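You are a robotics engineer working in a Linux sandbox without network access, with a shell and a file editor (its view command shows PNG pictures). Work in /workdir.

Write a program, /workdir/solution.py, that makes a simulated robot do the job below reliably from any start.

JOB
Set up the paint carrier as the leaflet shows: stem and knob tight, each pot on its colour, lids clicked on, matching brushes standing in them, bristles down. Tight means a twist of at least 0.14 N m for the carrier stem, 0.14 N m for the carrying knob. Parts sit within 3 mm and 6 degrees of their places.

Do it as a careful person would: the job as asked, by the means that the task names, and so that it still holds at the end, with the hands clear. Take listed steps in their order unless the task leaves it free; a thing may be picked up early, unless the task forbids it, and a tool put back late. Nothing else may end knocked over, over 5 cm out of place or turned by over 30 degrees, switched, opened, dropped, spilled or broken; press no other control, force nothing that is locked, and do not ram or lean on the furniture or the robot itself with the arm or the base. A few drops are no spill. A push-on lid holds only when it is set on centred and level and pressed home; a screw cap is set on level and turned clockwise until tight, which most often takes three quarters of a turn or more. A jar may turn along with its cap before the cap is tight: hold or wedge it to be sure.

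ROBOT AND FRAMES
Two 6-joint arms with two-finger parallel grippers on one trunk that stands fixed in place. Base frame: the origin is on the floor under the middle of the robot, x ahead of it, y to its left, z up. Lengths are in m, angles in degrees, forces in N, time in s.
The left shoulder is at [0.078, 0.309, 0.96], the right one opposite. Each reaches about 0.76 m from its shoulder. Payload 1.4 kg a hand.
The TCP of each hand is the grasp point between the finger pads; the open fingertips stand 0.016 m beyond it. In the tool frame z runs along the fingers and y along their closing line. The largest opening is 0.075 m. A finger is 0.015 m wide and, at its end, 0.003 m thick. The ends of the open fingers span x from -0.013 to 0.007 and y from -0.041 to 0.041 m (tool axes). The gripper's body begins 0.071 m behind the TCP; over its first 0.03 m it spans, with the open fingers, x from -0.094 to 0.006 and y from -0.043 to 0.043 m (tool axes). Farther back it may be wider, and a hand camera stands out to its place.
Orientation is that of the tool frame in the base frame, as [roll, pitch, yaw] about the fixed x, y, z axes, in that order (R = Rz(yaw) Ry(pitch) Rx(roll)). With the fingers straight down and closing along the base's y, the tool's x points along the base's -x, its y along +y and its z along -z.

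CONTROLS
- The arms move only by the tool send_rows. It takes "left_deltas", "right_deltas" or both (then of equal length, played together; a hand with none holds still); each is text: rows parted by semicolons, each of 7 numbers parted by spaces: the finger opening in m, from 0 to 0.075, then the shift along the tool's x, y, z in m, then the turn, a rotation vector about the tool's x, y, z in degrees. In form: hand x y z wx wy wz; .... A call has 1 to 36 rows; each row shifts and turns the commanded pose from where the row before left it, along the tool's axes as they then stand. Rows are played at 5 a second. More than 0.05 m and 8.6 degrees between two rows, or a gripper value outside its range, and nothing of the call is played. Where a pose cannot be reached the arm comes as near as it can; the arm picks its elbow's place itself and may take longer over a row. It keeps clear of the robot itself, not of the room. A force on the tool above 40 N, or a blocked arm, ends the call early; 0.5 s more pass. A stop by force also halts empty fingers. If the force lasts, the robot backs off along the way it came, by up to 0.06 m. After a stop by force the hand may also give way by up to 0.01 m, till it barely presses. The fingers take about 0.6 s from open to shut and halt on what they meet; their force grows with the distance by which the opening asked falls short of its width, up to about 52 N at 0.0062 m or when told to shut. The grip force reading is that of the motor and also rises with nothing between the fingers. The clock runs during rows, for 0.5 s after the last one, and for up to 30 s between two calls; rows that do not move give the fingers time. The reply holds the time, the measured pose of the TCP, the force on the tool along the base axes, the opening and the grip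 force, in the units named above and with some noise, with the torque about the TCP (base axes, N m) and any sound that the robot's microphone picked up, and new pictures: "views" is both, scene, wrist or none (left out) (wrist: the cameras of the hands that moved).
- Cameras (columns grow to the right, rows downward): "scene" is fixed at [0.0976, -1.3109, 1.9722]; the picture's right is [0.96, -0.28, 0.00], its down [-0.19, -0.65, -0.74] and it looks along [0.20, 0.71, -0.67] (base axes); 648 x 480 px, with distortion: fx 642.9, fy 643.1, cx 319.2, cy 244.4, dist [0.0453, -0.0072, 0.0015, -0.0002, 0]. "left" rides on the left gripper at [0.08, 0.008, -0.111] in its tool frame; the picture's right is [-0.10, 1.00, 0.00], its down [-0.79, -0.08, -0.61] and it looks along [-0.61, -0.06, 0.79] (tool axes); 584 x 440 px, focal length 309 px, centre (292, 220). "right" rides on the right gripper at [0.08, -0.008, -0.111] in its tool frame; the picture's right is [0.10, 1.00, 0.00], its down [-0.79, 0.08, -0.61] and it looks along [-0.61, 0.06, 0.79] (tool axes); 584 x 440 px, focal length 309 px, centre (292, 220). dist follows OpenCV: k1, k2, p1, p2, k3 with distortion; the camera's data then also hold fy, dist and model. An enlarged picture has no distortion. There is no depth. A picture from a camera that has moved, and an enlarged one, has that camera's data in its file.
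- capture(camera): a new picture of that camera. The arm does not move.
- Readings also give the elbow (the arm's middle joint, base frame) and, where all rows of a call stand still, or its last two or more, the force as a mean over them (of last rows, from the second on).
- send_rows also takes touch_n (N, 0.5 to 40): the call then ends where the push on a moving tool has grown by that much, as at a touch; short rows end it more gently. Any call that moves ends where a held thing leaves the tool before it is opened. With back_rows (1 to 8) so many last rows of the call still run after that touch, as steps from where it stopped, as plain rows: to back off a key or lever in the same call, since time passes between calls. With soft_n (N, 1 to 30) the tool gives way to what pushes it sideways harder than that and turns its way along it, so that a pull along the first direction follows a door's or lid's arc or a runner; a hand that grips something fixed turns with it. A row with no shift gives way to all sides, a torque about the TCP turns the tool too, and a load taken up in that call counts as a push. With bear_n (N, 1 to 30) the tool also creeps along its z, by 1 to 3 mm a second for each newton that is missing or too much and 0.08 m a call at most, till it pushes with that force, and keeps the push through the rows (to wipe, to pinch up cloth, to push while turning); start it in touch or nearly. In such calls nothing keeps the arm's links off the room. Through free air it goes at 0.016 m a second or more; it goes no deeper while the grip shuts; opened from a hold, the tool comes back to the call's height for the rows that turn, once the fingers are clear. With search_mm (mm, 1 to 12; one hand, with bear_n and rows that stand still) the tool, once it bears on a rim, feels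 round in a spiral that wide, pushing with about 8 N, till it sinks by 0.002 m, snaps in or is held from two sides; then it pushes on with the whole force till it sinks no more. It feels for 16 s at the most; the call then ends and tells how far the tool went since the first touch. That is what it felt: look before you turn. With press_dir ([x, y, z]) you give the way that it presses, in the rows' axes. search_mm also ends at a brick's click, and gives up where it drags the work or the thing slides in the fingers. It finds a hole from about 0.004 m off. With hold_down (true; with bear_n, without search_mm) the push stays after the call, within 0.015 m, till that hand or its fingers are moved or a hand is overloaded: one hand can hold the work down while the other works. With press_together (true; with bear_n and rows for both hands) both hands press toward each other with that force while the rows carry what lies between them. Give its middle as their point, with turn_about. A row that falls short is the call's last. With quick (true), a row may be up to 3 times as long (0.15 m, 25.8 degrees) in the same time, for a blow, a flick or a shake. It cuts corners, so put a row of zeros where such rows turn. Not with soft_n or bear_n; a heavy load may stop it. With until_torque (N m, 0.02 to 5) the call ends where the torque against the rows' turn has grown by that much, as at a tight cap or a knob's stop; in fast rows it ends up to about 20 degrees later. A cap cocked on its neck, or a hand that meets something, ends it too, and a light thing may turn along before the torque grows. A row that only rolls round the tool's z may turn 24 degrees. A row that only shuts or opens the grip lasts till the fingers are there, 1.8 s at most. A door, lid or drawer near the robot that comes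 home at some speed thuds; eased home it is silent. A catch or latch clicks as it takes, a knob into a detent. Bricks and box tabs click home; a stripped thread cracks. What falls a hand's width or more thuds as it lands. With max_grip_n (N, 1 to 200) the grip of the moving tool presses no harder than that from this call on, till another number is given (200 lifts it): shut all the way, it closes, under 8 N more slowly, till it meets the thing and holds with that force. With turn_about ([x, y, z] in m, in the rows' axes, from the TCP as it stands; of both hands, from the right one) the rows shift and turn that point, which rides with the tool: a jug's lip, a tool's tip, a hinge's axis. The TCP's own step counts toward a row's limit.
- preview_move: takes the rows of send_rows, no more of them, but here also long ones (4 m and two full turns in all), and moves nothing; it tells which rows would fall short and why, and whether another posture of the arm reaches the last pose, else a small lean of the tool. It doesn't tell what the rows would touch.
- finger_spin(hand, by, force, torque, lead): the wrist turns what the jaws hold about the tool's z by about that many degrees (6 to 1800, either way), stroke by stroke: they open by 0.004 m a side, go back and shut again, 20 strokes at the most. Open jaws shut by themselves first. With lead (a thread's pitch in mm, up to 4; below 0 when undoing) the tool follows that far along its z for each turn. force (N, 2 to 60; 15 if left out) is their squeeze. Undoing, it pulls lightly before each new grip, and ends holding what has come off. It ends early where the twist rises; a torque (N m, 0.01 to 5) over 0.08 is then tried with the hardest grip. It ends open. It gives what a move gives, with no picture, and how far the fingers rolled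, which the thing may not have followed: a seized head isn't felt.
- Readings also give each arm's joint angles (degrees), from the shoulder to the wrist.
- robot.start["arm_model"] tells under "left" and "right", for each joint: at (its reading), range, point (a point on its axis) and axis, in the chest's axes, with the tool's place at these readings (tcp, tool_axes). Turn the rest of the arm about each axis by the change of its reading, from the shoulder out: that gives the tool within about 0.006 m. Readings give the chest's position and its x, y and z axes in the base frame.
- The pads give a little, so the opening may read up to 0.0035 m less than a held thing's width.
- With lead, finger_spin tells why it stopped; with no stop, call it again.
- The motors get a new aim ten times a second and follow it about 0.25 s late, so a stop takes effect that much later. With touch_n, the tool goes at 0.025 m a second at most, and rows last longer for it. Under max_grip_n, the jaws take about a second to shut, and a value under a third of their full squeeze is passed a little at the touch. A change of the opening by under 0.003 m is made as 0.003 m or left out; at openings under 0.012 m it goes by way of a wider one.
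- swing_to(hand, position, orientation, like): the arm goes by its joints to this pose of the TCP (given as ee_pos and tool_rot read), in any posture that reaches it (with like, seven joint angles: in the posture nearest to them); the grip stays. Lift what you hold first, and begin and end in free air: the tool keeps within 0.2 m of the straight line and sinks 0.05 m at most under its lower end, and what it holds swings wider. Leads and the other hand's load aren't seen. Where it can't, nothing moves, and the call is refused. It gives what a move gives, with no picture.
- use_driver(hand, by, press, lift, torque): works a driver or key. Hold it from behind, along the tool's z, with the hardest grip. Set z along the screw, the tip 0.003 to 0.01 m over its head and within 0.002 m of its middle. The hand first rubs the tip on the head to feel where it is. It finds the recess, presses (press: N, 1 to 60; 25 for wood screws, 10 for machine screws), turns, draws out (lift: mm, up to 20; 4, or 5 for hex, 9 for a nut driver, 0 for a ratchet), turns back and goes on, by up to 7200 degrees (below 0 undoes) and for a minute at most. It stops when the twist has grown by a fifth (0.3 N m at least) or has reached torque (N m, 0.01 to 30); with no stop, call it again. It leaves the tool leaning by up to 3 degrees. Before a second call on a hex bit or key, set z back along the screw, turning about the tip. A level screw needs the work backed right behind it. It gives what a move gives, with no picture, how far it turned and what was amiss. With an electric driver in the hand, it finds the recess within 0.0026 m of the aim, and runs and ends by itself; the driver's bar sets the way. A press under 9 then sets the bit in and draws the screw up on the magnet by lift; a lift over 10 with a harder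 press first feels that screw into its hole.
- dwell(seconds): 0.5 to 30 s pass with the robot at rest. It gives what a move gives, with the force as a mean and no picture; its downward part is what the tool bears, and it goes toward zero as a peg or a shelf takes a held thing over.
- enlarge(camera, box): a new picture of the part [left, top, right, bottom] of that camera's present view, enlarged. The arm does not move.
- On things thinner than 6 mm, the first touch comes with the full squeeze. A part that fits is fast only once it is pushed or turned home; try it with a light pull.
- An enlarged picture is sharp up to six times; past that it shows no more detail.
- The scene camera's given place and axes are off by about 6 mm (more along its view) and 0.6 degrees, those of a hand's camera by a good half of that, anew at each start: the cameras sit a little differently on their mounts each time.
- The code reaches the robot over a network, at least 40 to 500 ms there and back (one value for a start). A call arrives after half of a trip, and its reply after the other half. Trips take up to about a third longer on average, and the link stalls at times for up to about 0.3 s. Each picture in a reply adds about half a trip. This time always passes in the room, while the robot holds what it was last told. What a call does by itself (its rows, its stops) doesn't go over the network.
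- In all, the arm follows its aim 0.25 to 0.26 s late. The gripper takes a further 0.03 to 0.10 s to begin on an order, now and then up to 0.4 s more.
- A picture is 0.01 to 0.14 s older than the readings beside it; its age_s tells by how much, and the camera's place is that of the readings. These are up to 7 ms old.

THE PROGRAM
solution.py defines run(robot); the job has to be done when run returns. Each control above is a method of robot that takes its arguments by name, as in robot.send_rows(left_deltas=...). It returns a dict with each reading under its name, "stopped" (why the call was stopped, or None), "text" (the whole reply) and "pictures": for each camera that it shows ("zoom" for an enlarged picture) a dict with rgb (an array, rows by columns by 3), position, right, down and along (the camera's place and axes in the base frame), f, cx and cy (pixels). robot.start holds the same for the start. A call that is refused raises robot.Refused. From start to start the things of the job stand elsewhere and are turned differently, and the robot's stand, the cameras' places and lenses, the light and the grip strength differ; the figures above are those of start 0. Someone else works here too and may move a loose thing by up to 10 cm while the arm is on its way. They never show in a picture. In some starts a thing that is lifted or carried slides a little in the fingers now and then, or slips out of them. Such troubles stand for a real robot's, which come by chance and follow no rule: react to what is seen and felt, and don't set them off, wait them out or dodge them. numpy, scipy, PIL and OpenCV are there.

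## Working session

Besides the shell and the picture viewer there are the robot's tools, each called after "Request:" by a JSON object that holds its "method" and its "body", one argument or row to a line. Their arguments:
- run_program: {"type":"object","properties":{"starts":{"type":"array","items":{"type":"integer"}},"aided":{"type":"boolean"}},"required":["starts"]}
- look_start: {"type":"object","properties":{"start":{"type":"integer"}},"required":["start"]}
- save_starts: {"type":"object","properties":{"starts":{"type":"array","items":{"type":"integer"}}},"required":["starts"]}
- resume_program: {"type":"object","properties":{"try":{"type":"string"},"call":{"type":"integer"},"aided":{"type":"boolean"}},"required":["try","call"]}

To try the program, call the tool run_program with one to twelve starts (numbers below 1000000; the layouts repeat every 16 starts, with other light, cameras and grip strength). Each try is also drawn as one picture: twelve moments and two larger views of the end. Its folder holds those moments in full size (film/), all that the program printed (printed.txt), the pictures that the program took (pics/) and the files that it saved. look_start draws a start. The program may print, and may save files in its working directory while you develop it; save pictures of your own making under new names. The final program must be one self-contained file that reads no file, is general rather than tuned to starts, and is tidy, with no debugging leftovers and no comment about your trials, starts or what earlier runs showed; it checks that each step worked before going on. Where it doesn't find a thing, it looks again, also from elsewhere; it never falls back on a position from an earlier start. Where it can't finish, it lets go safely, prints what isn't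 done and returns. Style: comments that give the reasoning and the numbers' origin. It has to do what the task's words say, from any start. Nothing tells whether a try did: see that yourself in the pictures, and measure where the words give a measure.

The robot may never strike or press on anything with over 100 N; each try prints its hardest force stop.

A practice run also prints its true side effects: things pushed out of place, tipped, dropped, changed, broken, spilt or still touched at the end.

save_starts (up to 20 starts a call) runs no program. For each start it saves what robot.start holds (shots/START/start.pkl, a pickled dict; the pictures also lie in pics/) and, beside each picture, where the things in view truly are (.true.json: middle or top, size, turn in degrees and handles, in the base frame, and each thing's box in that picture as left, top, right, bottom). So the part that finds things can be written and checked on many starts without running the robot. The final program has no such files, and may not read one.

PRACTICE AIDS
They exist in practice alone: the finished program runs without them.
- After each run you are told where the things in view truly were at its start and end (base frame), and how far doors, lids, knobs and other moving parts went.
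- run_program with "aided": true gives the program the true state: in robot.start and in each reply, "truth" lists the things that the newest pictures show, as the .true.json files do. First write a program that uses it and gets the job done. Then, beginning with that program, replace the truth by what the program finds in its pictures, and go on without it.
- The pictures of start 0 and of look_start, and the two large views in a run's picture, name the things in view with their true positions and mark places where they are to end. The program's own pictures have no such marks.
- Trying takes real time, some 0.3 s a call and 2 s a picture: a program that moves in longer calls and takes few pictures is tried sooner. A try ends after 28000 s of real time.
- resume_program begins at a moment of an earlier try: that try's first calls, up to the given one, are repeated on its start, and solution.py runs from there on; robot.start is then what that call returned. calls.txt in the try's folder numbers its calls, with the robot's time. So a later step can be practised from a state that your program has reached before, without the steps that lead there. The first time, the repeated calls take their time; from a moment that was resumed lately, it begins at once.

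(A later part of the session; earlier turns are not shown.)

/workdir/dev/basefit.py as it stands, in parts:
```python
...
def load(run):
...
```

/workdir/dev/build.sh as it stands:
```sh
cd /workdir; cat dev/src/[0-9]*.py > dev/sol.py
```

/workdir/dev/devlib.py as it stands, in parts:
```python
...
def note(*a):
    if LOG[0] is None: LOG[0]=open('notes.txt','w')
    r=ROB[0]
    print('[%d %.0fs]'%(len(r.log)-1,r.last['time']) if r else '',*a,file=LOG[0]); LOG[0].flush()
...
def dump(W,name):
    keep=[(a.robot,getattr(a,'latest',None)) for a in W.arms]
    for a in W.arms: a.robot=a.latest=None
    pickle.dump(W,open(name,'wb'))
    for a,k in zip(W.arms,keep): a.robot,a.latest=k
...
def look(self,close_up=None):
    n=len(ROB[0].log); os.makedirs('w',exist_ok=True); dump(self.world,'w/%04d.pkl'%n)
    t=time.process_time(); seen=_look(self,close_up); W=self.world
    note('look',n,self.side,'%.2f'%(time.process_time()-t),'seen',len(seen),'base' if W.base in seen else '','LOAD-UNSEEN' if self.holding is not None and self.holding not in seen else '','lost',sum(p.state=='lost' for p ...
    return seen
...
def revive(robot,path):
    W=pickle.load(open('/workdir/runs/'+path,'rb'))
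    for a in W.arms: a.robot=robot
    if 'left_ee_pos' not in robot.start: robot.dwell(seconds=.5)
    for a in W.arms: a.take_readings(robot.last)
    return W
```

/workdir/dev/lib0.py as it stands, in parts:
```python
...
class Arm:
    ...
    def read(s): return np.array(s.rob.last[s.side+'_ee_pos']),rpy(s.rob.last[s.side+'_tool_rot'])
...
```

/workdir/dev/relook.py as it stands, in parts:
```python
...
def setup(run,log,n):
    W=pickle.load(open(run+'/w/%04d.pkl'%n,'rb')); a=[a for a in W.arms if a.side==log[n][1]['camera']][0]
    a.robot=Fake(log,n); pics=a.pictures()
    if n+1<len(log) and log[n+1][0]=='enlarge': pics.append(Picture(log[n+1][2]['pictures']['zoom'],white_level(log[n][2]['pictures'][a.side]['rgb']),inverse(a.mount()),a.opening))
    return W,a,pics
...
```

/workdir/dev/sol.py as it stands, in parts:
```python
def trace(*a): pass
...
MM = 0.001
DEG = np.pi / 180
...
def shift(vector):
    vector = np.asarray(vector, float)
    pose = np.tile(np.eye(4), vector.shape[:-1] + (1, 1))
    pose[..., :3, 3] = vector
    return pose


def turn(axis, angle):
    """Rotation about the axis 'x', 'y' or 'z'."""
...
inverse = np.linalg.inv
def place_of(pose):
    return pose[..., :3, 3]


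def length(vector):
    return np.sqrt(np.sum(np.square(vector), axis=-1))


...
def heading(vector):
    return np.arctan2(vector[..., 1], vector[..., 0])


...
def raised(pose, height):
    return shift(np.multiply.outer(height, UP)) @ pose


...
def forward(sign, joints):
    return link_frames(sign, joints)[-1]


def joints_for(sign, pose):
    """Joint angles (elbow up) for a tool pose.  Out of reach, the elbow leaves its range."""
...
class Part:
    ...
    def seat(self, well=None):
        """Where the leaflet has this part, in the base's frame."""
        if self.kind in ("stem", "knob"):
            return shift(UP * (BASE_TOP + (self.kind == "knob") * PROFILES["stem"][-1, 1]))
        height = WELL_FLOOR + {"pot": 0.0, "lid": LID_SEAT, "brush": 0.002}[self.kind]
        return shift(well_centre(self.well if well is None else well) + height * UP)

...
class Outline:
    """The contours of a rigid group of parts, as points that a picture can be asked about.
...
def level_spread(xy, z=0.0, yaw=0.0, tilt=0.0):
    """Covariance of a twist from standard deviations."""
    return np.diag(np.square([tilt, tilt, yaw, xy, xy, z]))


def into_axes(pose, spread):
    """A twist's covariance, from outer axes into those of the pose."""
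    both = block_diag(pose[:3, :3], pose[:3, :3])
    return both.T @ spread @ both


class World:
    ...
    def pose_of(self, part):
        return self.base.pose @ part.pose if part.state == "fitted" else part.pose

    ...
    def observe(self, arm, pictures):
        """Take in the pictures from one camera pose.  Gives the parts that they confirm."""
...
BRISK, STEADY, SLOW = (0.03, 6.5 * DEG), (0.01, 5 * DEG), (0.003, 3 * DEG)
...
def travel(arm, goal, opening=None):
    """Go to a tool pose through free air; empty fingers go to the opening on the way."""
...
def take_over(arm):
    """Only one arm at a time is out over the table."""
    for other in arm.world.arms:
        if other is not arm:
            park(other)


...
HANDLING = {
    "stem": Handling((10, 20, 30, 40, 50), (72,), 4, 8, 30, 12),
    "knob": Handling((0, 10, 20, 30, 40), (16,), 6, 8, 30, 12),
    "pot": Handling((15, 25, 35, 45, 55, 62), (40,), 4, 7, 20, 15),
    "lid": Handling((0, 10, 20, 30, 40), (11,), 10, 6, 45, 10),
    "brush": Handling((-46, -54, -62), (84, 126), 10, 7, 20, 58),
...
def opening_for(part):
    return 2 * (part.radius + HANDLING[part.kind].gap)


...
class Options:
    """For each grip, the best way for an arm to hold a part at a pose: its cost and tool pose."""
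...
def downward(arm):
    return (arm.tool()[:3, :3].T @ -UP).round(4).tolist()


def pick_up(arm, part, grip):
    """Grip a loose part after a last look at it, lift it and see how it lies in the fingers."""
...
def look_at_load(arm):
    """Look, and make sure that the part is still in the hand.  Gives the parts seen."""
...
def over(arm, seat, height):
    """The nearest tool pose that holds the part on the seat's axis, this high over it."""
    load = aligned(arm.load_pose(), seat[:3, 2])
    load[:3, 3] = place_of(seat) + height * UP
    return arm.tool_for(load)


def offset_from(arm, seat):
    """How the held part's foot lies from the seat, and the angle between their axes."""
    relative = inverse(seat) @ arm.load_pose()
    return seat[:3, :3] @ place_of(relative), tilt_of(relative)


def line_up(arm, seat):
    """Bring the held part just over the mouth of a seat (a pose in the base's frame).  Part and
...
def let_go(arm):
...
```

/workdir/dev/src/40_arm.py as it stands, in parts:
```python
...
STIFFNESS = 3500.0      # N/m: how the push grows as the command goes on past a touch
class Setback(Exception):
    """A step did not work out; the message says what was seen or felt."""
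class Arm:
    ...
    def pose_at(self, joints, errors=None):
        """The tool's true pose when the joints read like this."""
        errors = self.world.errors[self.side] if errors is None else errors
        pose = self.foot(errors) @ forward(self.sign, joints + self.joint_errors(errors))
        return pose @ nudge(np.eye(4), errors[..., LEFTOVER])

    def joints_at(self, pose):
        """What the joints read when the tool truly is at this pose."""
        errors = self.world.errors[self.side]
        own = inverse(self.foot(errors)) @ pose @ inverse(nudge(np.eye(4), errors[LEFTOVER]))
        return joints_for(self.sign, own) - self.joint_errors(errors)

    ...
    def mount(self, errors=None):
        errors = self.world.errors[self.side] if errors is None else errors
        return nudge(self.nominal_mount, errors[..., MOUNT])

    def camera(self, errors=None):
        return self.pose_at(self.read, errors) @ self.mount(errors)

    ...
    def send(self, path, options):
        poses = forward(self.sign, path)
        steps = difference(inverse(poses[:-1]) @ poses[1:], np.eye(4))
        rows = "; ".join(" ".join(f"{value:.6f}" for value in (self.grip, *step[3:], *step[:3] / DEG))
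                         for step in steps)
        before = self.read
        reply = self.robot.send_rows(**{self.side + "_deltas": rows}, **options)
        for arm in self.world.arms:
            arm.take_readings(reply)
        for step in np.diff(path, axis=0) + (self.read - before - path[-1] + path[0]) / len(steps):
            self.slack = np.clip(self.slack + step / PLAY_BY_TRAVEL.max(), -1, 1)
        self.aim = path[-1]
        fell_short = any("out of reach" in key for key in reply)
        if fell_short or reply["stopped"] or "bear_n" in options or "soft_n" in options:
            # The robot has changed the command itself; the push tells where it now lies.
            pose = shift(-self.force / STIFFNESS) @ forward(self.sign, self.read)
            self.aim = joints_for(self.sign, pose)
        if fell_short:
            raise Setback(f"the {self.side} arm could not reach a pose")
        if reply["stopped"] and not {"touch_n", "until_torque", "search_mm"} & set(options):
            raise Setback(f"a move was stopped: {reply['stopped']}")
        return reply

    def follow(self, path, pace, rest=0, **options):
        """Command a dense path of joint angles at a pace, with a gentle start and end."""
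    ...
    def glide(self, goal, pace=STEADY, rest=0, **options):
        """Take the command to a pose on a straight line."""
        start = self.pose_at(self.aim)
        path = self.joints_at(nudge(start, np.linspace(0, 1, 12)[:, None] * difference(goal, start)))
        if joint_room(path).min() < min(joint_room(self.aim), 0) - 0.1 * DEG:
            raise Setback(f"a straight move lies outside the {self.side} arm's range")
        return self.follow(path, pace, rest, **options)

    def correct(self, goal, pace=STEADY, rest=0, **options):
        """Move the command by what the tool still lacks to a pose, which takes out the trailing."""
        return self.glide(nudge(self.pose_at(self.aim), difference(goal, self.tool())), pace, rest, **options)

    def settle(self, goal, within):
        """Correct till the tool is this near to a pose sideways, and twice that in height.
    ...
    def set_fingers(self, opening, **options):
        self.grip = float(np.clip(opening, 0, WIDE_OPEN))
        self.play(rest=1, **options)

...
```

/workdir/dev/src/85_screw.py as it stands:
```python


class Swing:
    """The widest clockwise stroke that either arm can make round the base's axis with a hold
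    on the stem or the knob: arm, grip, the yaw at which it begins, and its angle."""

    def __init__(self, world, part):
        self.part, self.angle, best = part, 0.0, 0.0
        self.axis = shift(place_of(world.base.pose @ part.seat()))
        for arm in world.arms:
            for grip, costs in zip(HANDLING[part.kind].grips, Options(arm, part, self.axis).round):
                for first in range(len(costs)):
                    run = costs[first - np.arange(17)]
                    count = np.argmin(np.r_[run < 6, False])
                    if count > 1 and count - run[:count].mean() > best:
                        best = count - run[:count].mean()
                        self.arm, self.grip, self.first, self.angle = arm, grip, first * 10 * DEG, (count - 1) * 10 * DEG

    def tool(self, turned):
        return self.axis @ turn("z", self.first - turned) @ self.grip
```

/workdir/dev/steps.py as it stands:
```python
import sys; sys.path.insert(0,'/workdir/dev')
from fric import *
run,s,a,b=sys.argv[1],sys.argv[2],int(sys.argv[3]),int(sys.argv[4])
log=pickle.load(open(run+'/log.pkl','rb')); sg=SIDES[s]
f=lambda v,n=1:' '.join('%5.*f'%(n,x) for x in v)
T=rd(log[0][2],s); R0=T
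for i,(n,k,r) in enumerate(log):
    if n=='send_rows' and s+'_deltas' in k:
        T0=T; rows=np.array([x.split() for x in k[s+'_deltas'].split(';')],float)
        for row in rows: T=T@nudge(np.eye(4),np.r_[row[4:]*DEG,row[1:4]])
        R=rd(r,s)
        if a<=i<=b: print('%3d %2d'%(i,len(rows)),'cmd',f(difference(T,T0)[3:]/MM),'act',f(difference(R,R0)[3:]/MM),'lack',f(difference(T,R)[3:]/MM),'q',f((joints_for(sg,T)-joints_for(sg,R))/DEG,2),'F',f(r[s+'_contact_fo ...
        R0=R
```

```bash
cd /workdir; cat >> dev/src/85_screw.py <<'E'

    def take_hold(self, squeeze):
        """Go to the stroke's beginning, look where the base is now, and grip."""
        arm, part = self.arm, self.part
        take_over(arm)
        for _ in range(3):
            if length(place_of(arm.tool()) - place_of(self.tool(0.0))) < 0.02:
                back = (heading(self.tool(0.0)[:3, 1]) - heading(arm.tool()[:3, 1]) + 90 * DEG) % (2 * np.pi) - 90 * DEG
                arm.follow(np.r_[[arm.aim], arm.joints_at(self.tool(np.linspace(back, 0, 20)))], BRISK)
            else:
                travel(arm, self.tool(0.0), opening_for(part))
            if arm.world.base not in arm.look():
                raise Setback("the base is not seen under the hand")
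            before, self.axis = self.axis, shift(place_of(arm.world.base.pose @ part.seat()))
            if length(place_of(self.axis) - place_of(before)) < 0.005:
                break
        arm.settle(self.tool(0.0), 0.001)
        arm.set_fingers(0, max_grip_n=squeeze)

    def stroke(self, angle, pace, **options):
        arm = self.arm
        poses = self.axis @ turn("z", -np.linspace(0, angle, 20)) @ inverse(self.axis) @ arm.pose_at(arm.aim)
        before = heading(arm.tool()[:3, 1])
        arm.follow(arm.joints_at(poses), pace, **options)
        return (before - heading(arm.tool()[:3, 1]) + 90 * DEG) % (2 * np.pi) - 90 * DEG


def screw_down(world, part):
    swing, turned, tight = Swing(world, part), 0.0, 0
    arm = swing.arm
    while tight < 2:
        if turned > 6 * 360 * DEG:
            raise Setback(f"the {part} does not come tight")
        swing.take_hold(0.56 / part.radius)
        turned += swing.stroke(30 * DEG if tight else swing.angle, SLOW if tight else BRISK, bear_n=5, press_dir=downward(arm), until_torque=0.22)
        trace("stroke", turned / DEG, arm.force, arm.torque, arm.opening)
        tight = tight + 1 if arm.torque[2] > 0.2 else 0
        arm.set_fingers(opening_for(part))
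E
sh dev/build.sh
cat >> dev/devlib.py <<'E'
def tr(*names):
    for l in ROB[0].log[::-1][:2]:
        T=[(t['name'][-8:],t['centre'],t['yaw'],t['tilt']) for t in l[2].get('truth',[]) if any(n in t['name'] for n in names) and (t['centre'][2]>.76)]
        if T: return T
E
cat > solution.py <<'E'
import sys; sys.path.insert(0,'/workdir/dev')
from devlib import *
def best(W,parts,wells=None):
    out=[]
    for p in parts:
        for w in (wells or [p.well]):
            for a in W.arms:
                c=Options(a,p,p.pose).cost+Options(a,p,W.base.pose@p.seat(w),None,HANDLING[p.kind].entry+.02).cost
                out.append((c.min(),len(out),a,p,w,HANDLING[p.kind].grips[c.argmin()],c))
    o=min(out); note('best',o[2].side,str(o[3]),o[4],o[6]); return o[2:6]
def probe(W,a,p,w,g,fmax,step=1.5,low=-3):
    pick_up(a,p,g); note('held',place_of(a.mount()@p.pose)/MM,place_of(inverse(g))/MM,a.opening)
    line_up(a,p.seat(w)); note(tr(p.kind,'base')); seat=W.base.pose@p.seat(w)
    for h in np.arange(HANDLING[p.kind].entry/MM+1,low,-step):
        a.correct(over(a,seat,max(h*MM,offset_from(a,seat)[0][2]-step*MM)),SLOW,rest=2); note(h,offset_from(a,seat)[0]/MM,a.force)
        if a.force[2]>fmax: break
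    look_at_load(a); note('in',offset_from(a,W.base.pose@p.seat(w))[0]/MM,tr(p.kind,'base'))
    a.glide(raised(a.tool(),-.0005)); let_go(a); p.state='fitted'; p.pose=p.seat(w); p.well=w
    a.look(); note('released',tr(p.kind,'base'))
@wrap_run
def run(robot):
    W=revive(robot,'013_start6/s3.pkl')
    probe(W,*best(W,[W.knob]),8,2); screw_down(W,W.knob); W.arms[0].look(); note(tr('knob','stem','base')); dump(W,'knob.pkl'); note('KNOB DONE')
    for i in range(2):
        a,p,w,g=best(W,[p for p in W.pots if p.state=='loose']); probe(W,a,p,w,g,8,3,-9)
    dump(W,'pot.pkl'); note('POT DONE')
    a,p,w,g=best(W,W.lids,[p.well for p in W.pots if p.state=='fitted']); probe(W,a,p,w,g,28,1.5,-18); dump(W,'lid.pkl'); note('LID DONE')
    probe(W,*best(W,[W.brushes[w]]),6,6,-8); dump(W,'brush.pkl'); note('BRUSH DONE')
E
```

```text
(no output)
```

Request:
{"method": "resume_program", "body": {
  "try": "013_start6",
  "call": 291,
  "aided": true
}}

```text
start 6: the program ran to its end; ended at 676 s after 103 calls; force stops 1, the hardest at 43 N; side effects: carrier knob is still touched; picture: runs/014_start6/film.png
truly, at the start (base frame, m): carrier base middle [0.387, -0.114, 0.761], turned -161.0 degrees; red pot middle [0.545, 0.276, 0.771], turned -90.0 degrees; red stubby brush middle [0.502, -0.361, 0.756], turned -86.0 degrees; yellow pot middle [0.44, 0.104, 0.771], turned -90.0 degrees; yellow stubby brush middle [0.508, -0.457, 0.756], turned -86.0 degrees; green pot middle [0.56, 0.093, 0.771], turned -61.0 degrees; green stubby brush middle [0.498, -0.313, 0.756], turned -86.0 degrees; blue pot middle [0.44, 0.276, 0.771], turned -90.0 degrees; blue stubby brush middle [0.505, -0.409, 0.756], turned -86.0 degrees; purple pot middle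 [0.729, 0.158, 0.767], turned 137.0 degrees; purple stubby brush middle [0.511, -0.505, 0.756], turned -86.0 degrees; funnel lid middle [0.335, 0.276, 0.752], turned 90.0 degrees; funnel lid middle [0.335, 0.19, 0.752], turned 90.0 degrees; funnel lid middle [0.335, 0.104, 0.752], turned 90.0 degrees; funnel lid middle [0.338, -0.334, 0.752], turned 94.0 degrees; funnel lid middle [0.325, -0.443, 0.752], turned -10.0 degrees
truly, at the end (base frame, m): carrier base middle [0.409, -0.12, 0.761], turned -172.0 degrees; red stubby brush middle [0.502, -0.361, 0.756], turned -86.0 degrees; yellow pot middle [0.44, 0.104, 0.771], turned -90.0 degrees; yellow stubby brush middle [0.508, -0.457, 0.756], turned -86.0 degrees; green pot middle [0.56, 0.093, 0.771], turned -61.0 degrees; green stubby brush middle [0.498, -0.313, 0.756], turned -86.0 degrees; blue pot middle [0.44, 0.276, 0.771], turned -90.0 degrees; blue stubby brush middle [0.505, -0.409, 0.756], turned -86.0 degrees; purple pot middle [0.729, 0.158, 0.767], turned 137.0 degrees; purple stubby brush middle [0.511, -0.505, 0.756], turned -86.0 degrees; funnel lid middle [0.335, 0.276, 0.752], turned 90.0 degrees; funnel lid middle [0.335, 0.19, 0.752], turned 90.0 degrees; funnel lid middle [0.335, 0.104, 0.752], turned 90.0 degrees; funnel lid middle [0.338, -0.334, 0.752], turned 94.0 degrees; funnel lid middle [0.325, -0.443, 0.752], turned -10.0 degrees; carrier stem middle [0.409, -0.12, 0.817], turned 56.0 degrees
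e "/workdir/dev/sol.py", line 1085, in send
    raise Setback(f"a move was stopped: {reply['stopped']}")
sol.Setback: a move was stopped: stopped in row 29 (right hand): the force on the tool passed its limit at 43 N (the readings are from after the stop); the commanded pose is now the measured one
```

```bash
cd /workdir; ls runs | tail -1; grep -v ' look .* base  lost 0 $' runs/$(ls runs | tail -1)/notes.txt | cut -c1-240
```

```text
014_start6
[0 459s] best right knob None [0.02 0.03 0.03 0.06 0.18]
[3 466s] look 2 right 0.27 seen 4   lost 0 
[5 469s] look 5 right 0.12 seen 3   lost 0 
[10 474s] look 9 right 0.19 seen 4   lost 0 
[10 474s] held [ 0.5  -1.62 22.15] [ 0.  0. 22.] 0.0389
[21 488s] line_up [ 1.7  -1.72 15.25] 2.5024244790579595
[26 493s] line_up [ 0.03 -0.1  16.61] 1.4043276300743306
[26 493s] [('ier base', [0.386, -0.114, 0.761], -162.0, 0)]
[27 495s] 13.0 [ 0.96  0.98 16.35] [-2.43 -1.65 -0.63]
[28 497s] 11.0 [ 0.96  0.45 14.6 ] [-0.01 -0.13  0.46]
[29 499s] 9.0 [-0.4  -0.43 12.8 ] [-0.4  -0.55  0.11]
[30 500s] 7.0 [-0.44 -0.55 11.04] [-1.66 -1.12 -0.66]
[31 502s] 5.0 [-0.31  0.74  8.96] [ 0.06 -0.42  0.34]
[32 504s] 3.0 [0.14 0.21 6.09] [0.56 0.16 0.2 ]
[33 506s] 1.0 [ 1.14 -0.5   3.75] [-1.17 -0.26 -0.58]
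[34 507s] -1.0 [ 1.05 -0.23  3.54] [-1.42 -0.58  0.43]
[36 507s] in [ 1.35 -0.33  3.79] [('ier base', [0.386, -0.114, 0.761], -162.0, 0)]
[39 510s] released [('ier base', [0.386, -0.114, 0.761], -162.0, 0)]
[45 526s] stroke 159.1573998153793 [ 2.5 -0.3  6.6] [0.06 0.05 0.07] 0.0386
[53 545s] stroke 318.4041779734687 [1.4 3.1 6.9] [-0.11  0.04  0.04] 0.0386
[60 563s] stroke 477.7633298859025 [1.1 4.2 7.2] [-0.17  0.11  0.02] 0.0389
[67 581s] stroke 636.5485639649991 [2.3 3.9 6. ] [-0.07  0.2   0.03] 0.0389
[74 600s] stroke 795.2457422055378 [0.3 3.9 5.9] [0.09 0.07 0.05] 0.0389
[83 621s] stroke 953.6960403026903 [-1.4  6.6  5.3] [-0.18  0.16  0.05] 0.0389
[86 629s] look 86 right 0.18 seen 2 base  lost 0 ['lid']
[92 642s] stroke 1112.0012156419632 [-1.2  3.9  6.1] [-0.23  0.29  0.02] 0.0386
[101 667s] stroke 1269.9369643560178 [-3.8  3.7  7.1] [-0.11  0.06  0.05] 0.0386
[103 676s]    ! {'stopped': 'stopped in row 29 (right hand): the force on the tool passed its limit at 43 N (the readings are from after the stop); the commanded pose is now the measured one', 'stops so far': '1, the hardest at 43 N', 'stop
[103 676s] Traceback (most recent call last):
  File "/workdir/dev/devlib.py", line 44, in run
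    try: main(rob)
         ~~~~^^^^^
  File "solution.py", line 23, in run
    probe(W,*best(W,[W.knob]),8,2); screw_down(W,W.knob); W.arms[0].look(); note(tr('knob','stem','base')); dump(W,'knob.pkl'); note('KNOB DONE')
                                    ~~~~~~~~~~^^^^^^^^^^
  File "/workdir/dev/sol.py", line 1596, in screw_down
    swing.take_hold(0.56 / part.radius)
    ~~~~~~~~~~~~~~~^^^^^^^^^^^^^^^^^^^^
  File "/workdir/dev/sol.py", line 1573, in take_hold
    travel(arm, self.tool(0.0), opening_for(part))
    ~~~~~~^^^^^^^^^^^^^^^^^^^^^^^^^^^^^^^^^^^^^^^^
  File "/workdir/dev/sol.py", line 1243, in travel
    arm.follow(path, BRISK)
    ~~~~~~~~~~^^^^^^^^^^^^^
  File "/workdir/dev/sol.py", line 1098, in follow
    return self.play(rows, rest, **options)
           ~~~~~~~~~^^^^^^^^^^^^^^^^^^^^^^^
  File "/workdir/dev/sol.py", line 1060, in play
    reply = self.send(np.array(path[first:first + MOST_ROWS + 1]), options)
  File "/workdir/dev/devlib.py", line 36, in send
    try: return _send(self,path,options)
                ~~~~~^^^^^^^^^^^^^^^^^^^
  File "/workdir/dev/sol.py", line 1085, in send
    raise Setback(f"a move was stopped: {reply['stopped']}")
sol.Setback: a move was stopped: stopped in row 29 (right hand): the force on the tool passed its limit at 43 N (the readings are from after the stop); the commanded pose is now the measured one
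```

```bash
cd /workdir; grep ' look ' runs/014_start6/notes.txt | awk '{printf $4" "}'; python dev/relook.py runs/014_start6 25b 39 49 78 96; python dev/steps.py runs/014_start6 right 39 103 | cut -c1-60,118-
```

```text
2 5 9 12 20 25 35 39 41 48 56 63 70 77 86 88 95 97 25 ['knob', 'base', 'lid', 'yellow pot', 'lid', 'lid'] miss []
39 ['base', 'lid', 'yellow pot', 'lid', 'lid'] miss []
 40 17 cmd  -4.0   0.3  -5.0 act  -4.0  -0.5  -6.5 lack   1..9   1.1   0.1
 42  3 cmd   0.6   1.5   1.7 act   0.1   1.1   2.0 lack   1..8   1.5  -0.2
 43  3 cmd   0.1   0.8   0.5 act  -0.4   1.3   0.1 lack   2..1   1.2   0.3
 44  1 cmd   0.0   0.0   0.0 act   1.2  -0.1   0.7 lack   0..6   1.1  -0.4
 45 27 cmd   4.0  -4.7   0.4 act   3.3  -0.2  -1.2 lack   1..5  -0.3   6.6
 46  1 cmd   0.0   0.0   0.0 act   0.3  -3.2  -2.8 lack   1..8  -0.4   0.7
 47 27 cmd  -3.0  -0.4   3.1 act  -4.4  -0.4   1.1 lack   2..6   1.5   0.3
 49  3 cmd   0.9   4.0   3.0 act   1.5   3.6   3.7 lack   2..6   0.7  -0.7
 50  3 cmd  -0.9   0.3  -0.4 act  -0.7   0.1   0.0 lack   1..9  -0.2  -1.2
 51  3 cmd  -0.5   0.5  -0.3 act   0.0   0.0   0.0 lack   1..8   0.3   0.0
 52  1 cmd   0.0   0.0   0.0 act  -0.2   0.2   0.2 lack   1..0   1.9   1.8
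 53 27 cmd   5.4  -8.9   0.7 act   4.2  -1.7  -0.8 lack   2..4   3.1   6.9
 54  1 cmd   0.0   0.0   0.0 act   0.6  -5.2  -2.2 lack   2..5  -0.2   0.8
 55 27 cmd  -3.8   1.9   2.1 act  -4.3   0.7   0.4 lack   2..8   0.7   0.2
 57  4 cmd  -0.2   6.7   1.9 act   1.9   6.4   1.6 lack   0..1   0.4   0.2
 58  3 cmd  -2.0   0.3  -0.1 act  -2.7   0.0  -0.6 lack   1..3  -0.8  -1.5
 59  1 cmd   0.0   0.0   0.0 act  -0.2   0.9   0.9 lack   1..7   0.2   0.3
 60 27 cmd   8.2 -11.4   1.0 act   5.9  -4.4  -0.7 lack   3..1   4.2   7.2
 61  1 cmd   0.0   0.0   0.0 act   2.3  -6.5  -2.1 lack   1..0   0.8  -0.2
 62 27 cmd  -5.2   4.1   2.6 act  -5.8   2.7   0.7 lack   2..9   1.1   0.1
 64  4 cmd  -2.0   7.4   1.6 act  -1.8   6.9   1.1 lack   2..1   0.7  -0.9
 65  3 cmd  -0.6   0.7   0.4 act  -0.2   0.9   1.2 lack   1..9   0.0  -0.6
 66  1 cmd   0.0   0.0   0.0 act  -0.2  -0.3   0.7 lack   1..8   1.4   2.4
 67 27 cmd  10.4 -14.2   1.3 act   5.5  -3.1  -1.6 lack   6..3   3.9   6.0
 68  1 cmd   0.0   0.0   0.0 act   3.9  -9.1  -2.7 lack   2..9   0.1  -0.2
 69 27 cmd  -4.6   3.5   1.8 act  -4.0   2.8   0.2 lack   2..0   1.2  -0.4
 71  5 cmd  -5.1   9.4   2.4 act  -3.3   8.1   1.6 lack   0..6   1.2  -0.3
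 72  3 cmd  -1.7   1.1   0.6 act  -2.2   1.6   1.7 lack   0..5   1.4  -0.1
 73  1 cmd   0.0   0.0   0.0 act   0.1  -0.3   1.6 lack   0..3   2.2   3.0
 74 27 cmd  18.7 -16.8   1.9 act   6.5  -4.1  -1.1 lack  13..3   3.9   5.9
 75  1 cmd   0.0   0.0   0.0 act  10.2 -10.5  -3.5 lack   2..1   1.0   0.5
 76 27 cmd  -6.1   4.4   0.1 act  -7.6   3.9  -1.9 lack   4..3   1.4  -1.1
 78  5 cmd -10.2   6.5   3.5 act  -6.2   5.1   4.6 lack   0..3   1.2  -0.8
 79  3 cmd  -2.8   0.6  -0.2 act  -2.7   0.1  -0.6 lack   0..1   1.3  -1.0
 80  3 cmd  -1.4   0.7   0.2 act  -0.7   0.9   0.6 lack  -0..2   0.9  -0.2
 81  3 cmd  -0.9   0.1  -0.1 act  -1.0   0.3   0.3 lack  -0..6  -0.2  -0.6
 82  1 cmd   0.0   0.0   0.0 act  -0.7  -0.2   0.0 lack   0..5  -0.1   1.4
 83 27 cmd  31.7 -17.4   3.7 act  13.0  -5.4  -1.5 lack  18..4   6.6   5.3
 84  1 cmd   0.0   0.0   0.0 act  16.9 -10.1  -3.5 lack   1..0   1.1   0.3
 85 30 cmd -12.2   6.4   1.4 act -11.3   3.8   3.5 lack   1..7   0.3   0.7
 87  2 cmd   5.3  -1.4  -0.4 act   1.4  -1.8  -2.5 lack   4..4   0.1   0.5
 89  5 cmd -11.9  10.9   1.5 act  -6.9  12.5   1.0 lack  -0..5   1.7  -0.3
 90  4 cmd  -6.7  -1.2   1.7 act  -5.9  -1.5   2.1 lack  -0..7   1.6  -0.6
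 91  1 cmd   0.0   0.0   0.0 act  -0.8   0.7  -0.3 lack  -0..2   1.1   0.2
 92 27 cmd  40.9 -11.2   5.9 act  24.9  -2.8  -1.7 lack  15..2   3.9   6.1
 93  1 cmd   0.0   0.0   0.0 act  14.9  -7.9  -0.7 lack   1..0  -0.2   0.7
 94 30 cmd -24.3   3.4   2.5 act -23.8   2.9   2.1 lack   0..2  -0.5   2.0
 96  3 cmd  17.6   0.4   0.3 act  14.9  -0.7  -0.7 lack   3..7  -0.8   0.3
 98  5 cmd -10.1   6.8  -0.0 act  -6.5   7.9  -0.4 lack  -0..6   1.1  -0.4
 99  3 cmd  -5.4  -0.2   1.4 act  -4.9  -0.1   1.5 lack  -0..2   2.4  -0.6
100  1 cmd   0.0   0.0   0.0 act  -0.4   0.4  -0.1 lack  -0..9   1.4  -0.6
101 27 cmd  35.8  -7.6   4.1 act   6.5  -3.0  -1.8 lack  28..8   3.7   7.1
102  1 cmd   0.0   0.0   0.0 act  25.8  -4.8  -1.4 lack   3..4  -0.4   1.5
103 29 cmd  -7.0   2.8   3.5 act  -7.0   0.1  34.4 lack   3..6  -0.7   5.0Traceback (most recent call last):
  File "/workdir/dev/relook.py", line 16, in <module>
    n=int(arg.rstrip('zbl')); W,a,pics=setup(run,log,n)
                                       ~~~~~^^^^^^^^^^^
  File "/workdir/dev/relook.py", line 9, in setup
    W=pickle.load(open(run+'/w/%04d.pkl'%n,'rb')); a=[a for a in W.arms if a.side==log[n][1]['camera']][0]
                  ~~~~^^^^^^^^^^^^^^^^^^^^^^^^^^
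FileNotFoundError: [Errno 2] No such file or directory: 'runs/014_start6/w/0049.pkl'
```

```bash
cd /workdir; python - <<'E'
s=open('/workdir/dev/src/40_arm.py').read()
a=s.index('        if fell_short or reply["stopped"] or'); b=s.index('        if fell_short:\n')
s=s[:a]+'''        if fell_short or reply["stopped"] or "search_mm" in options:
            self.aim = self.read
        elif "bear_n" in options:
            # The robot has crept down by itself; the push tells how deep the command now lies.
            sunk = poses[-1, 2, 3] - forward(self.sign, self.read)[2, 3] + self.force[2] / STIFFNESS
            self.aim = joints_for(self.sign, raised(poses[-1], -sunk))
'''+s[b:]
open('/workdir/dev/src/40_arm.py','w').write(s)
s=open('/workdir/dev/src/85_screw.py').read()
s=s.replace('''        poses = self.axis @ turn("z", -np.linspace(0, angle, 20)) @ inverse(self.axis) @ arm.pose_at(arm.aim)
''','''        command = arm.pose_at(arm.aim)
        axis = shift(place_of(command) + place_of(self.axis) - place_of(self.tool(0.0)))
        poses = axis @ turn("z", -np.linspace(0, angle, 20)) @ inverse(axis) @ command
''')
open('/workdir/dev/src/85_screw.py','w').write(s)
E
sh dev/build.sh; python dev/relook.py runs/014_start6 25b 41
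```

```text
25 ['knob', 'base', 'lid', 'yellow pot', 'lid', 'lid'] miss []
41 ['base', 'lid', 'green pot'] miss []
```

View /workdir/dev/m.png

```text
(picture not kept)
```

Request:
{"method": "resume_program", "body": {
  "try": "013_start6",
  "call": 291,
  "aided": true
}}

```text
start 6: the program ran to its end; ended at 776 s after 150 calls; force stops 0; side effects: none; picture: runs/015_start6/film.png
truly, at the start (base frame, m): carrier base middle [0.387, -0.114, 0.761], turned -161.0 degrees; red pot middle [0.545, 0.276, 0.771], turned -90.0 degrees; red stubby brush middle [0.502, -0.361, 0.756], turned -86.0 degrees; yellow pot middle [0.44, 0.104, 0.771], turned -90.0 degrees; yellow stubby brush middle [0.508, -0.457, 0.756], turned -86.0 degrees; green pot middle [0.56, 0.093, 0.771], turned -61.0 degrees; green stubby brush middle [0.498, -0.313, 0.756], turned -86.0 degrees; blue pot middle [0.44, 0.276, 0.771], turned -90.0 degrees; blue stubby brush middle [0.505, -0.409, 0.756], turned -86.0 degrees; purple pot middle [0.729, 0.158, 0.767], turned 137.0 degrees; purple stubby brush middle [0.511, -0.505, 0.756], turned -86.0 degrees; funnel lid middle [0.335, 0.276, 0.752], turned 90.0 degrees; funnel lid middle [0.335, 0.19, 0.752], turned 90.0 degrees; funnel lid middle [0.335, 0.104, 0.752], turned 90.0 degrees; funnel lid middle [0.338, -0.334, 0.752], turned 94.0 degrees; funnel lid middle [0.325, -0.443, 0.752], turned -10.0 degrees
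truly, at the end (base frame, m): carrier base middle [0.386, -0.114, 0.761], turned -162.0 degrees; red pot middle [0.545, 0.276, 0.771], turned -90.0 degrees; red stubby brush middle [0.502, -0.361, 0.756], turned -86.0 degrees; yellow pot middle [0.44, 0.104, 0.771], turned -90.0 degrees; yellow stubby brush middle [0.508, -0.457, 0.756], turned -86.0 degrees; green pot middle [0.56, 0.093, 0.771], turned -61.0 degrees; green stubby brush middle [0.498, -0.313, 0.756], turned -86.0 degrees; blue pot middle [0.44, 0.276, 0.771], turned -90.0 degrees; blue stubby brush middle [0.505, -0.409, 0.756], turned -86.0 degrees; purple pot middle [0.729, 0.158, 0.767], turned 137.0 degrees; purple stubby brush middle [0.511, -0.505, 0.756], turned -86.0 degrees; funnel lid middle [0.335, 0.276, 0.752], turned 90.0 degrees; funnel lid middle [0.335, 0.19, 0.752], turned 90.0 degrees; funnel lid middle [0.335, 0.104, 0.752], turned 90.0 degrees; funnel lid middle [0.338, -0.334, 0.752], turned 94.0 degrees; funnel lid middle [0.325, -0.443, 0.752], turned -10.0 degrees
ob); W.arms[0].look(); note(tr('knob','stem','base')); dump(W,'knob.pkl'); note('KNOB DONE')
                                    ~~~~~~~~~~^^^^^^^^^^
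  File "/workdir/dev/sol.py", line 1599, in screw_down
    raise Setback(f"the {part} does not come tight")
sol.Setback: the knob does not come tight
```

```bash
cd /workdir; ls runs | tail -1; grep -v ' look .* lost 0 $' runs/$(ls runs | tail -1)/notes.txt | cut -c1-200 | tail -n +14
```

```text
015_start6
[39 512s] -1.0 [ 0.22 -1.1   3.77] [-2.05 -1.43  5.71]
[41 512s] in [-0.35 -0.25  5.03] [('ier base', [0.386, -0.114, 0.761], -162.0, 0)]
[44 515s] released [('ier base', [0.386, -0.114, 0.761], -162.0, 0)]
[51 532s] stroke 158.99820033485366 [ 3.8 -0.1  5.7] [0.01 0.12 0.06] 0.0389
[59 551s] stroke 318.1849203134321 [-2.  -1.2  2.4] [0.1  0.02 0.04] 0.0386
[66 569s] stroke 476.5401960134124 [ 1.  -2.1  6.3] [ 0.44 -0.39  0.08] 0.0389
[74 588s] stroke 635.2182316722982 [-3.6 -3.1  4.2] [ 0.29 -0.37  0.05] 0.0389
[81 606s] stroke 794.0274660643298 [ 2.9 -0.6  6.3] [0.04 0.1  0.1 ] 0.0386
[89 625s] stroke 953.4547936006949 [ 2.2 -0.6  6.3] [-0.03  0.05  0.03] 0.0389
[97 644s] stroke 1111.930700849149 [ 2.1 -1.3  5.3] [ 0.2  -0.17  0.07] 0.0392
[104 663s] stroke 1270.6881369829916 [1.8 0.4 5.3] [-0.01 -0.08  0.06] 0.0389
[112 682s] stroke 1429.8899125322312 [ 3.1 -0.1  4.9] [-0.06 -0.03  0.04] 0.0386
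[118 698s] stroke 1588.8901778954869 [ 2.8 -0.2  6.1] [-0.04  0.02  0.06] 0.0392
[125 716s] stroke 1747.9224735125053 [ 2.4 -1.1  4.9] [-0.02  0.06  0.02] 0.0392
[131 733s] stroke 1906.4003671781597 [1.6 0.  7.2] [ 0.19 -0.21  0.08] 0.0389
[137 750s] stroke 2065.10599952452 [ 2.9 -0.6  5.7] [-0.03  0.01  0.03] 0.0389
[143 765s]    ! {'stopped': 'stopped in row 17 (right hand): the torque grew by the amount asked; the commanded pose is now the measured one', 'stopped in row 17 (right hand)': 'the torque grew by the
[143 765s] stroke 2159.7835882687027 [-1.4 -0.6  0.3] [-0.03  0.02 -0.12] 0.0392
[149 775s]    ! {'stopped': 'stopped in row 3 (right hand): the torque grew by the amount asked; the commanded pose is now the measured one', 'stopped in row 3 (right hand)': 'the torque grew by the a
[149 775s] stroke 2163.0516405507346 [1.1 2.6 3. ] [-0.02  0.02 -0.21] 0.0392
[150 776s] Traceback (most recent call last):
  File "/workdir/dev/devlib.py", line 44, in run
    try: main(rob)
         ~~~~^^^^^
  File "solution.py", line 23, in run
    probe(W,*best(W,[W.knob]),8,2); screw_down(W,W.knob); W.arms[0].look(); note(tr('knob','stem','base')); dump(W,'knob.pkl'); note('KNOB DONE')
                                    ~~~~~~~~~~^^^^^^^^^^
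  File "/workdir/dev/sol.py", line 1599, in screw_down
    raise Setback(f"the {part} does not come tight")
sol.Setback: the knob does not come tight
```

```bash
cd /workdir; cat > /tmp/b.py <<'E'
import sys; sys.path.insert(0,'/workdir/dev')
from relook import *
run='runs/015_start6'; log=pickle.load(open(run+'/log.pkl','rb')); ims=[]
for f in sorted(os.listdir(run+'/w')):
    n=int(f[:4])
    if n<44: continue
    W,a,pics=setup(run,log,n); W.observe(a,pics); p=W.knob
    g=inverse(a.camera())@W.pose_of(p); m=Outline([(p,np.eye(4))],[],True).fit(pics,g,into_axes(a.camera(),level_spread(.003,.005,.001,.001)))
    print(n,m and (place_of(inverse(g)@m.pose)/MM,round(m.support,2)),[(t['name'],t['centre'],t['yaw'],t['tilt']) for t in log[n][2]['truth'] if 'knob' in t['name'] or 'stem' in t['name']])
E
python /tmp/b.py
```

```text
44 (array([-0.07,  0.15,  4.92]), np.float64(0.94)) []
46 (array([ 0.14, -0.17,  4.42]), np.float64(0.99)) []
54 (array([ 0.27, -0.21,  4.  ]), np.float64(0.99)) []
62 (array([ 0.  , -0.13,  3.52]), np.float64(0.97)) []
69 (array([-0.05, -0.06,  3.  ]), np.float64(0.96)) []
77 (array([-0.04, -0.03,  2.3 ]), np.float64(0.97)) []
84 (array([ 0.03, -0.09,  1.76]), np.float64(0.97)) []
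92 (array([-0.06, -0.11,  1.38]), np.float64(1.0)) []
100 (array([-0.01, -0.05,  0.89]), np.float64(0.94)) []
107 (array([ 0.11, -0.13,  0.34]), np.float64(0.97)) []
115 (array([-0.  , -0.1 ,  0.05]), np.float64(0.99)) []
121 (array([ 0.12, -0.07, -0.49]), np.float64(0.96)) []
128 (array([ 0.04, -0.03, -0.91]), np.float64(0.99)) []
134 (array([ 0.13,  0.03, -1.21]), np.float64(0.97)) []
140 (array([ 0.29,  0.01, -1.74]), np.float64(1.0)) []
146 (array([ 0.05,  0.01, -1.94]), np.float64(0.99)) []
```

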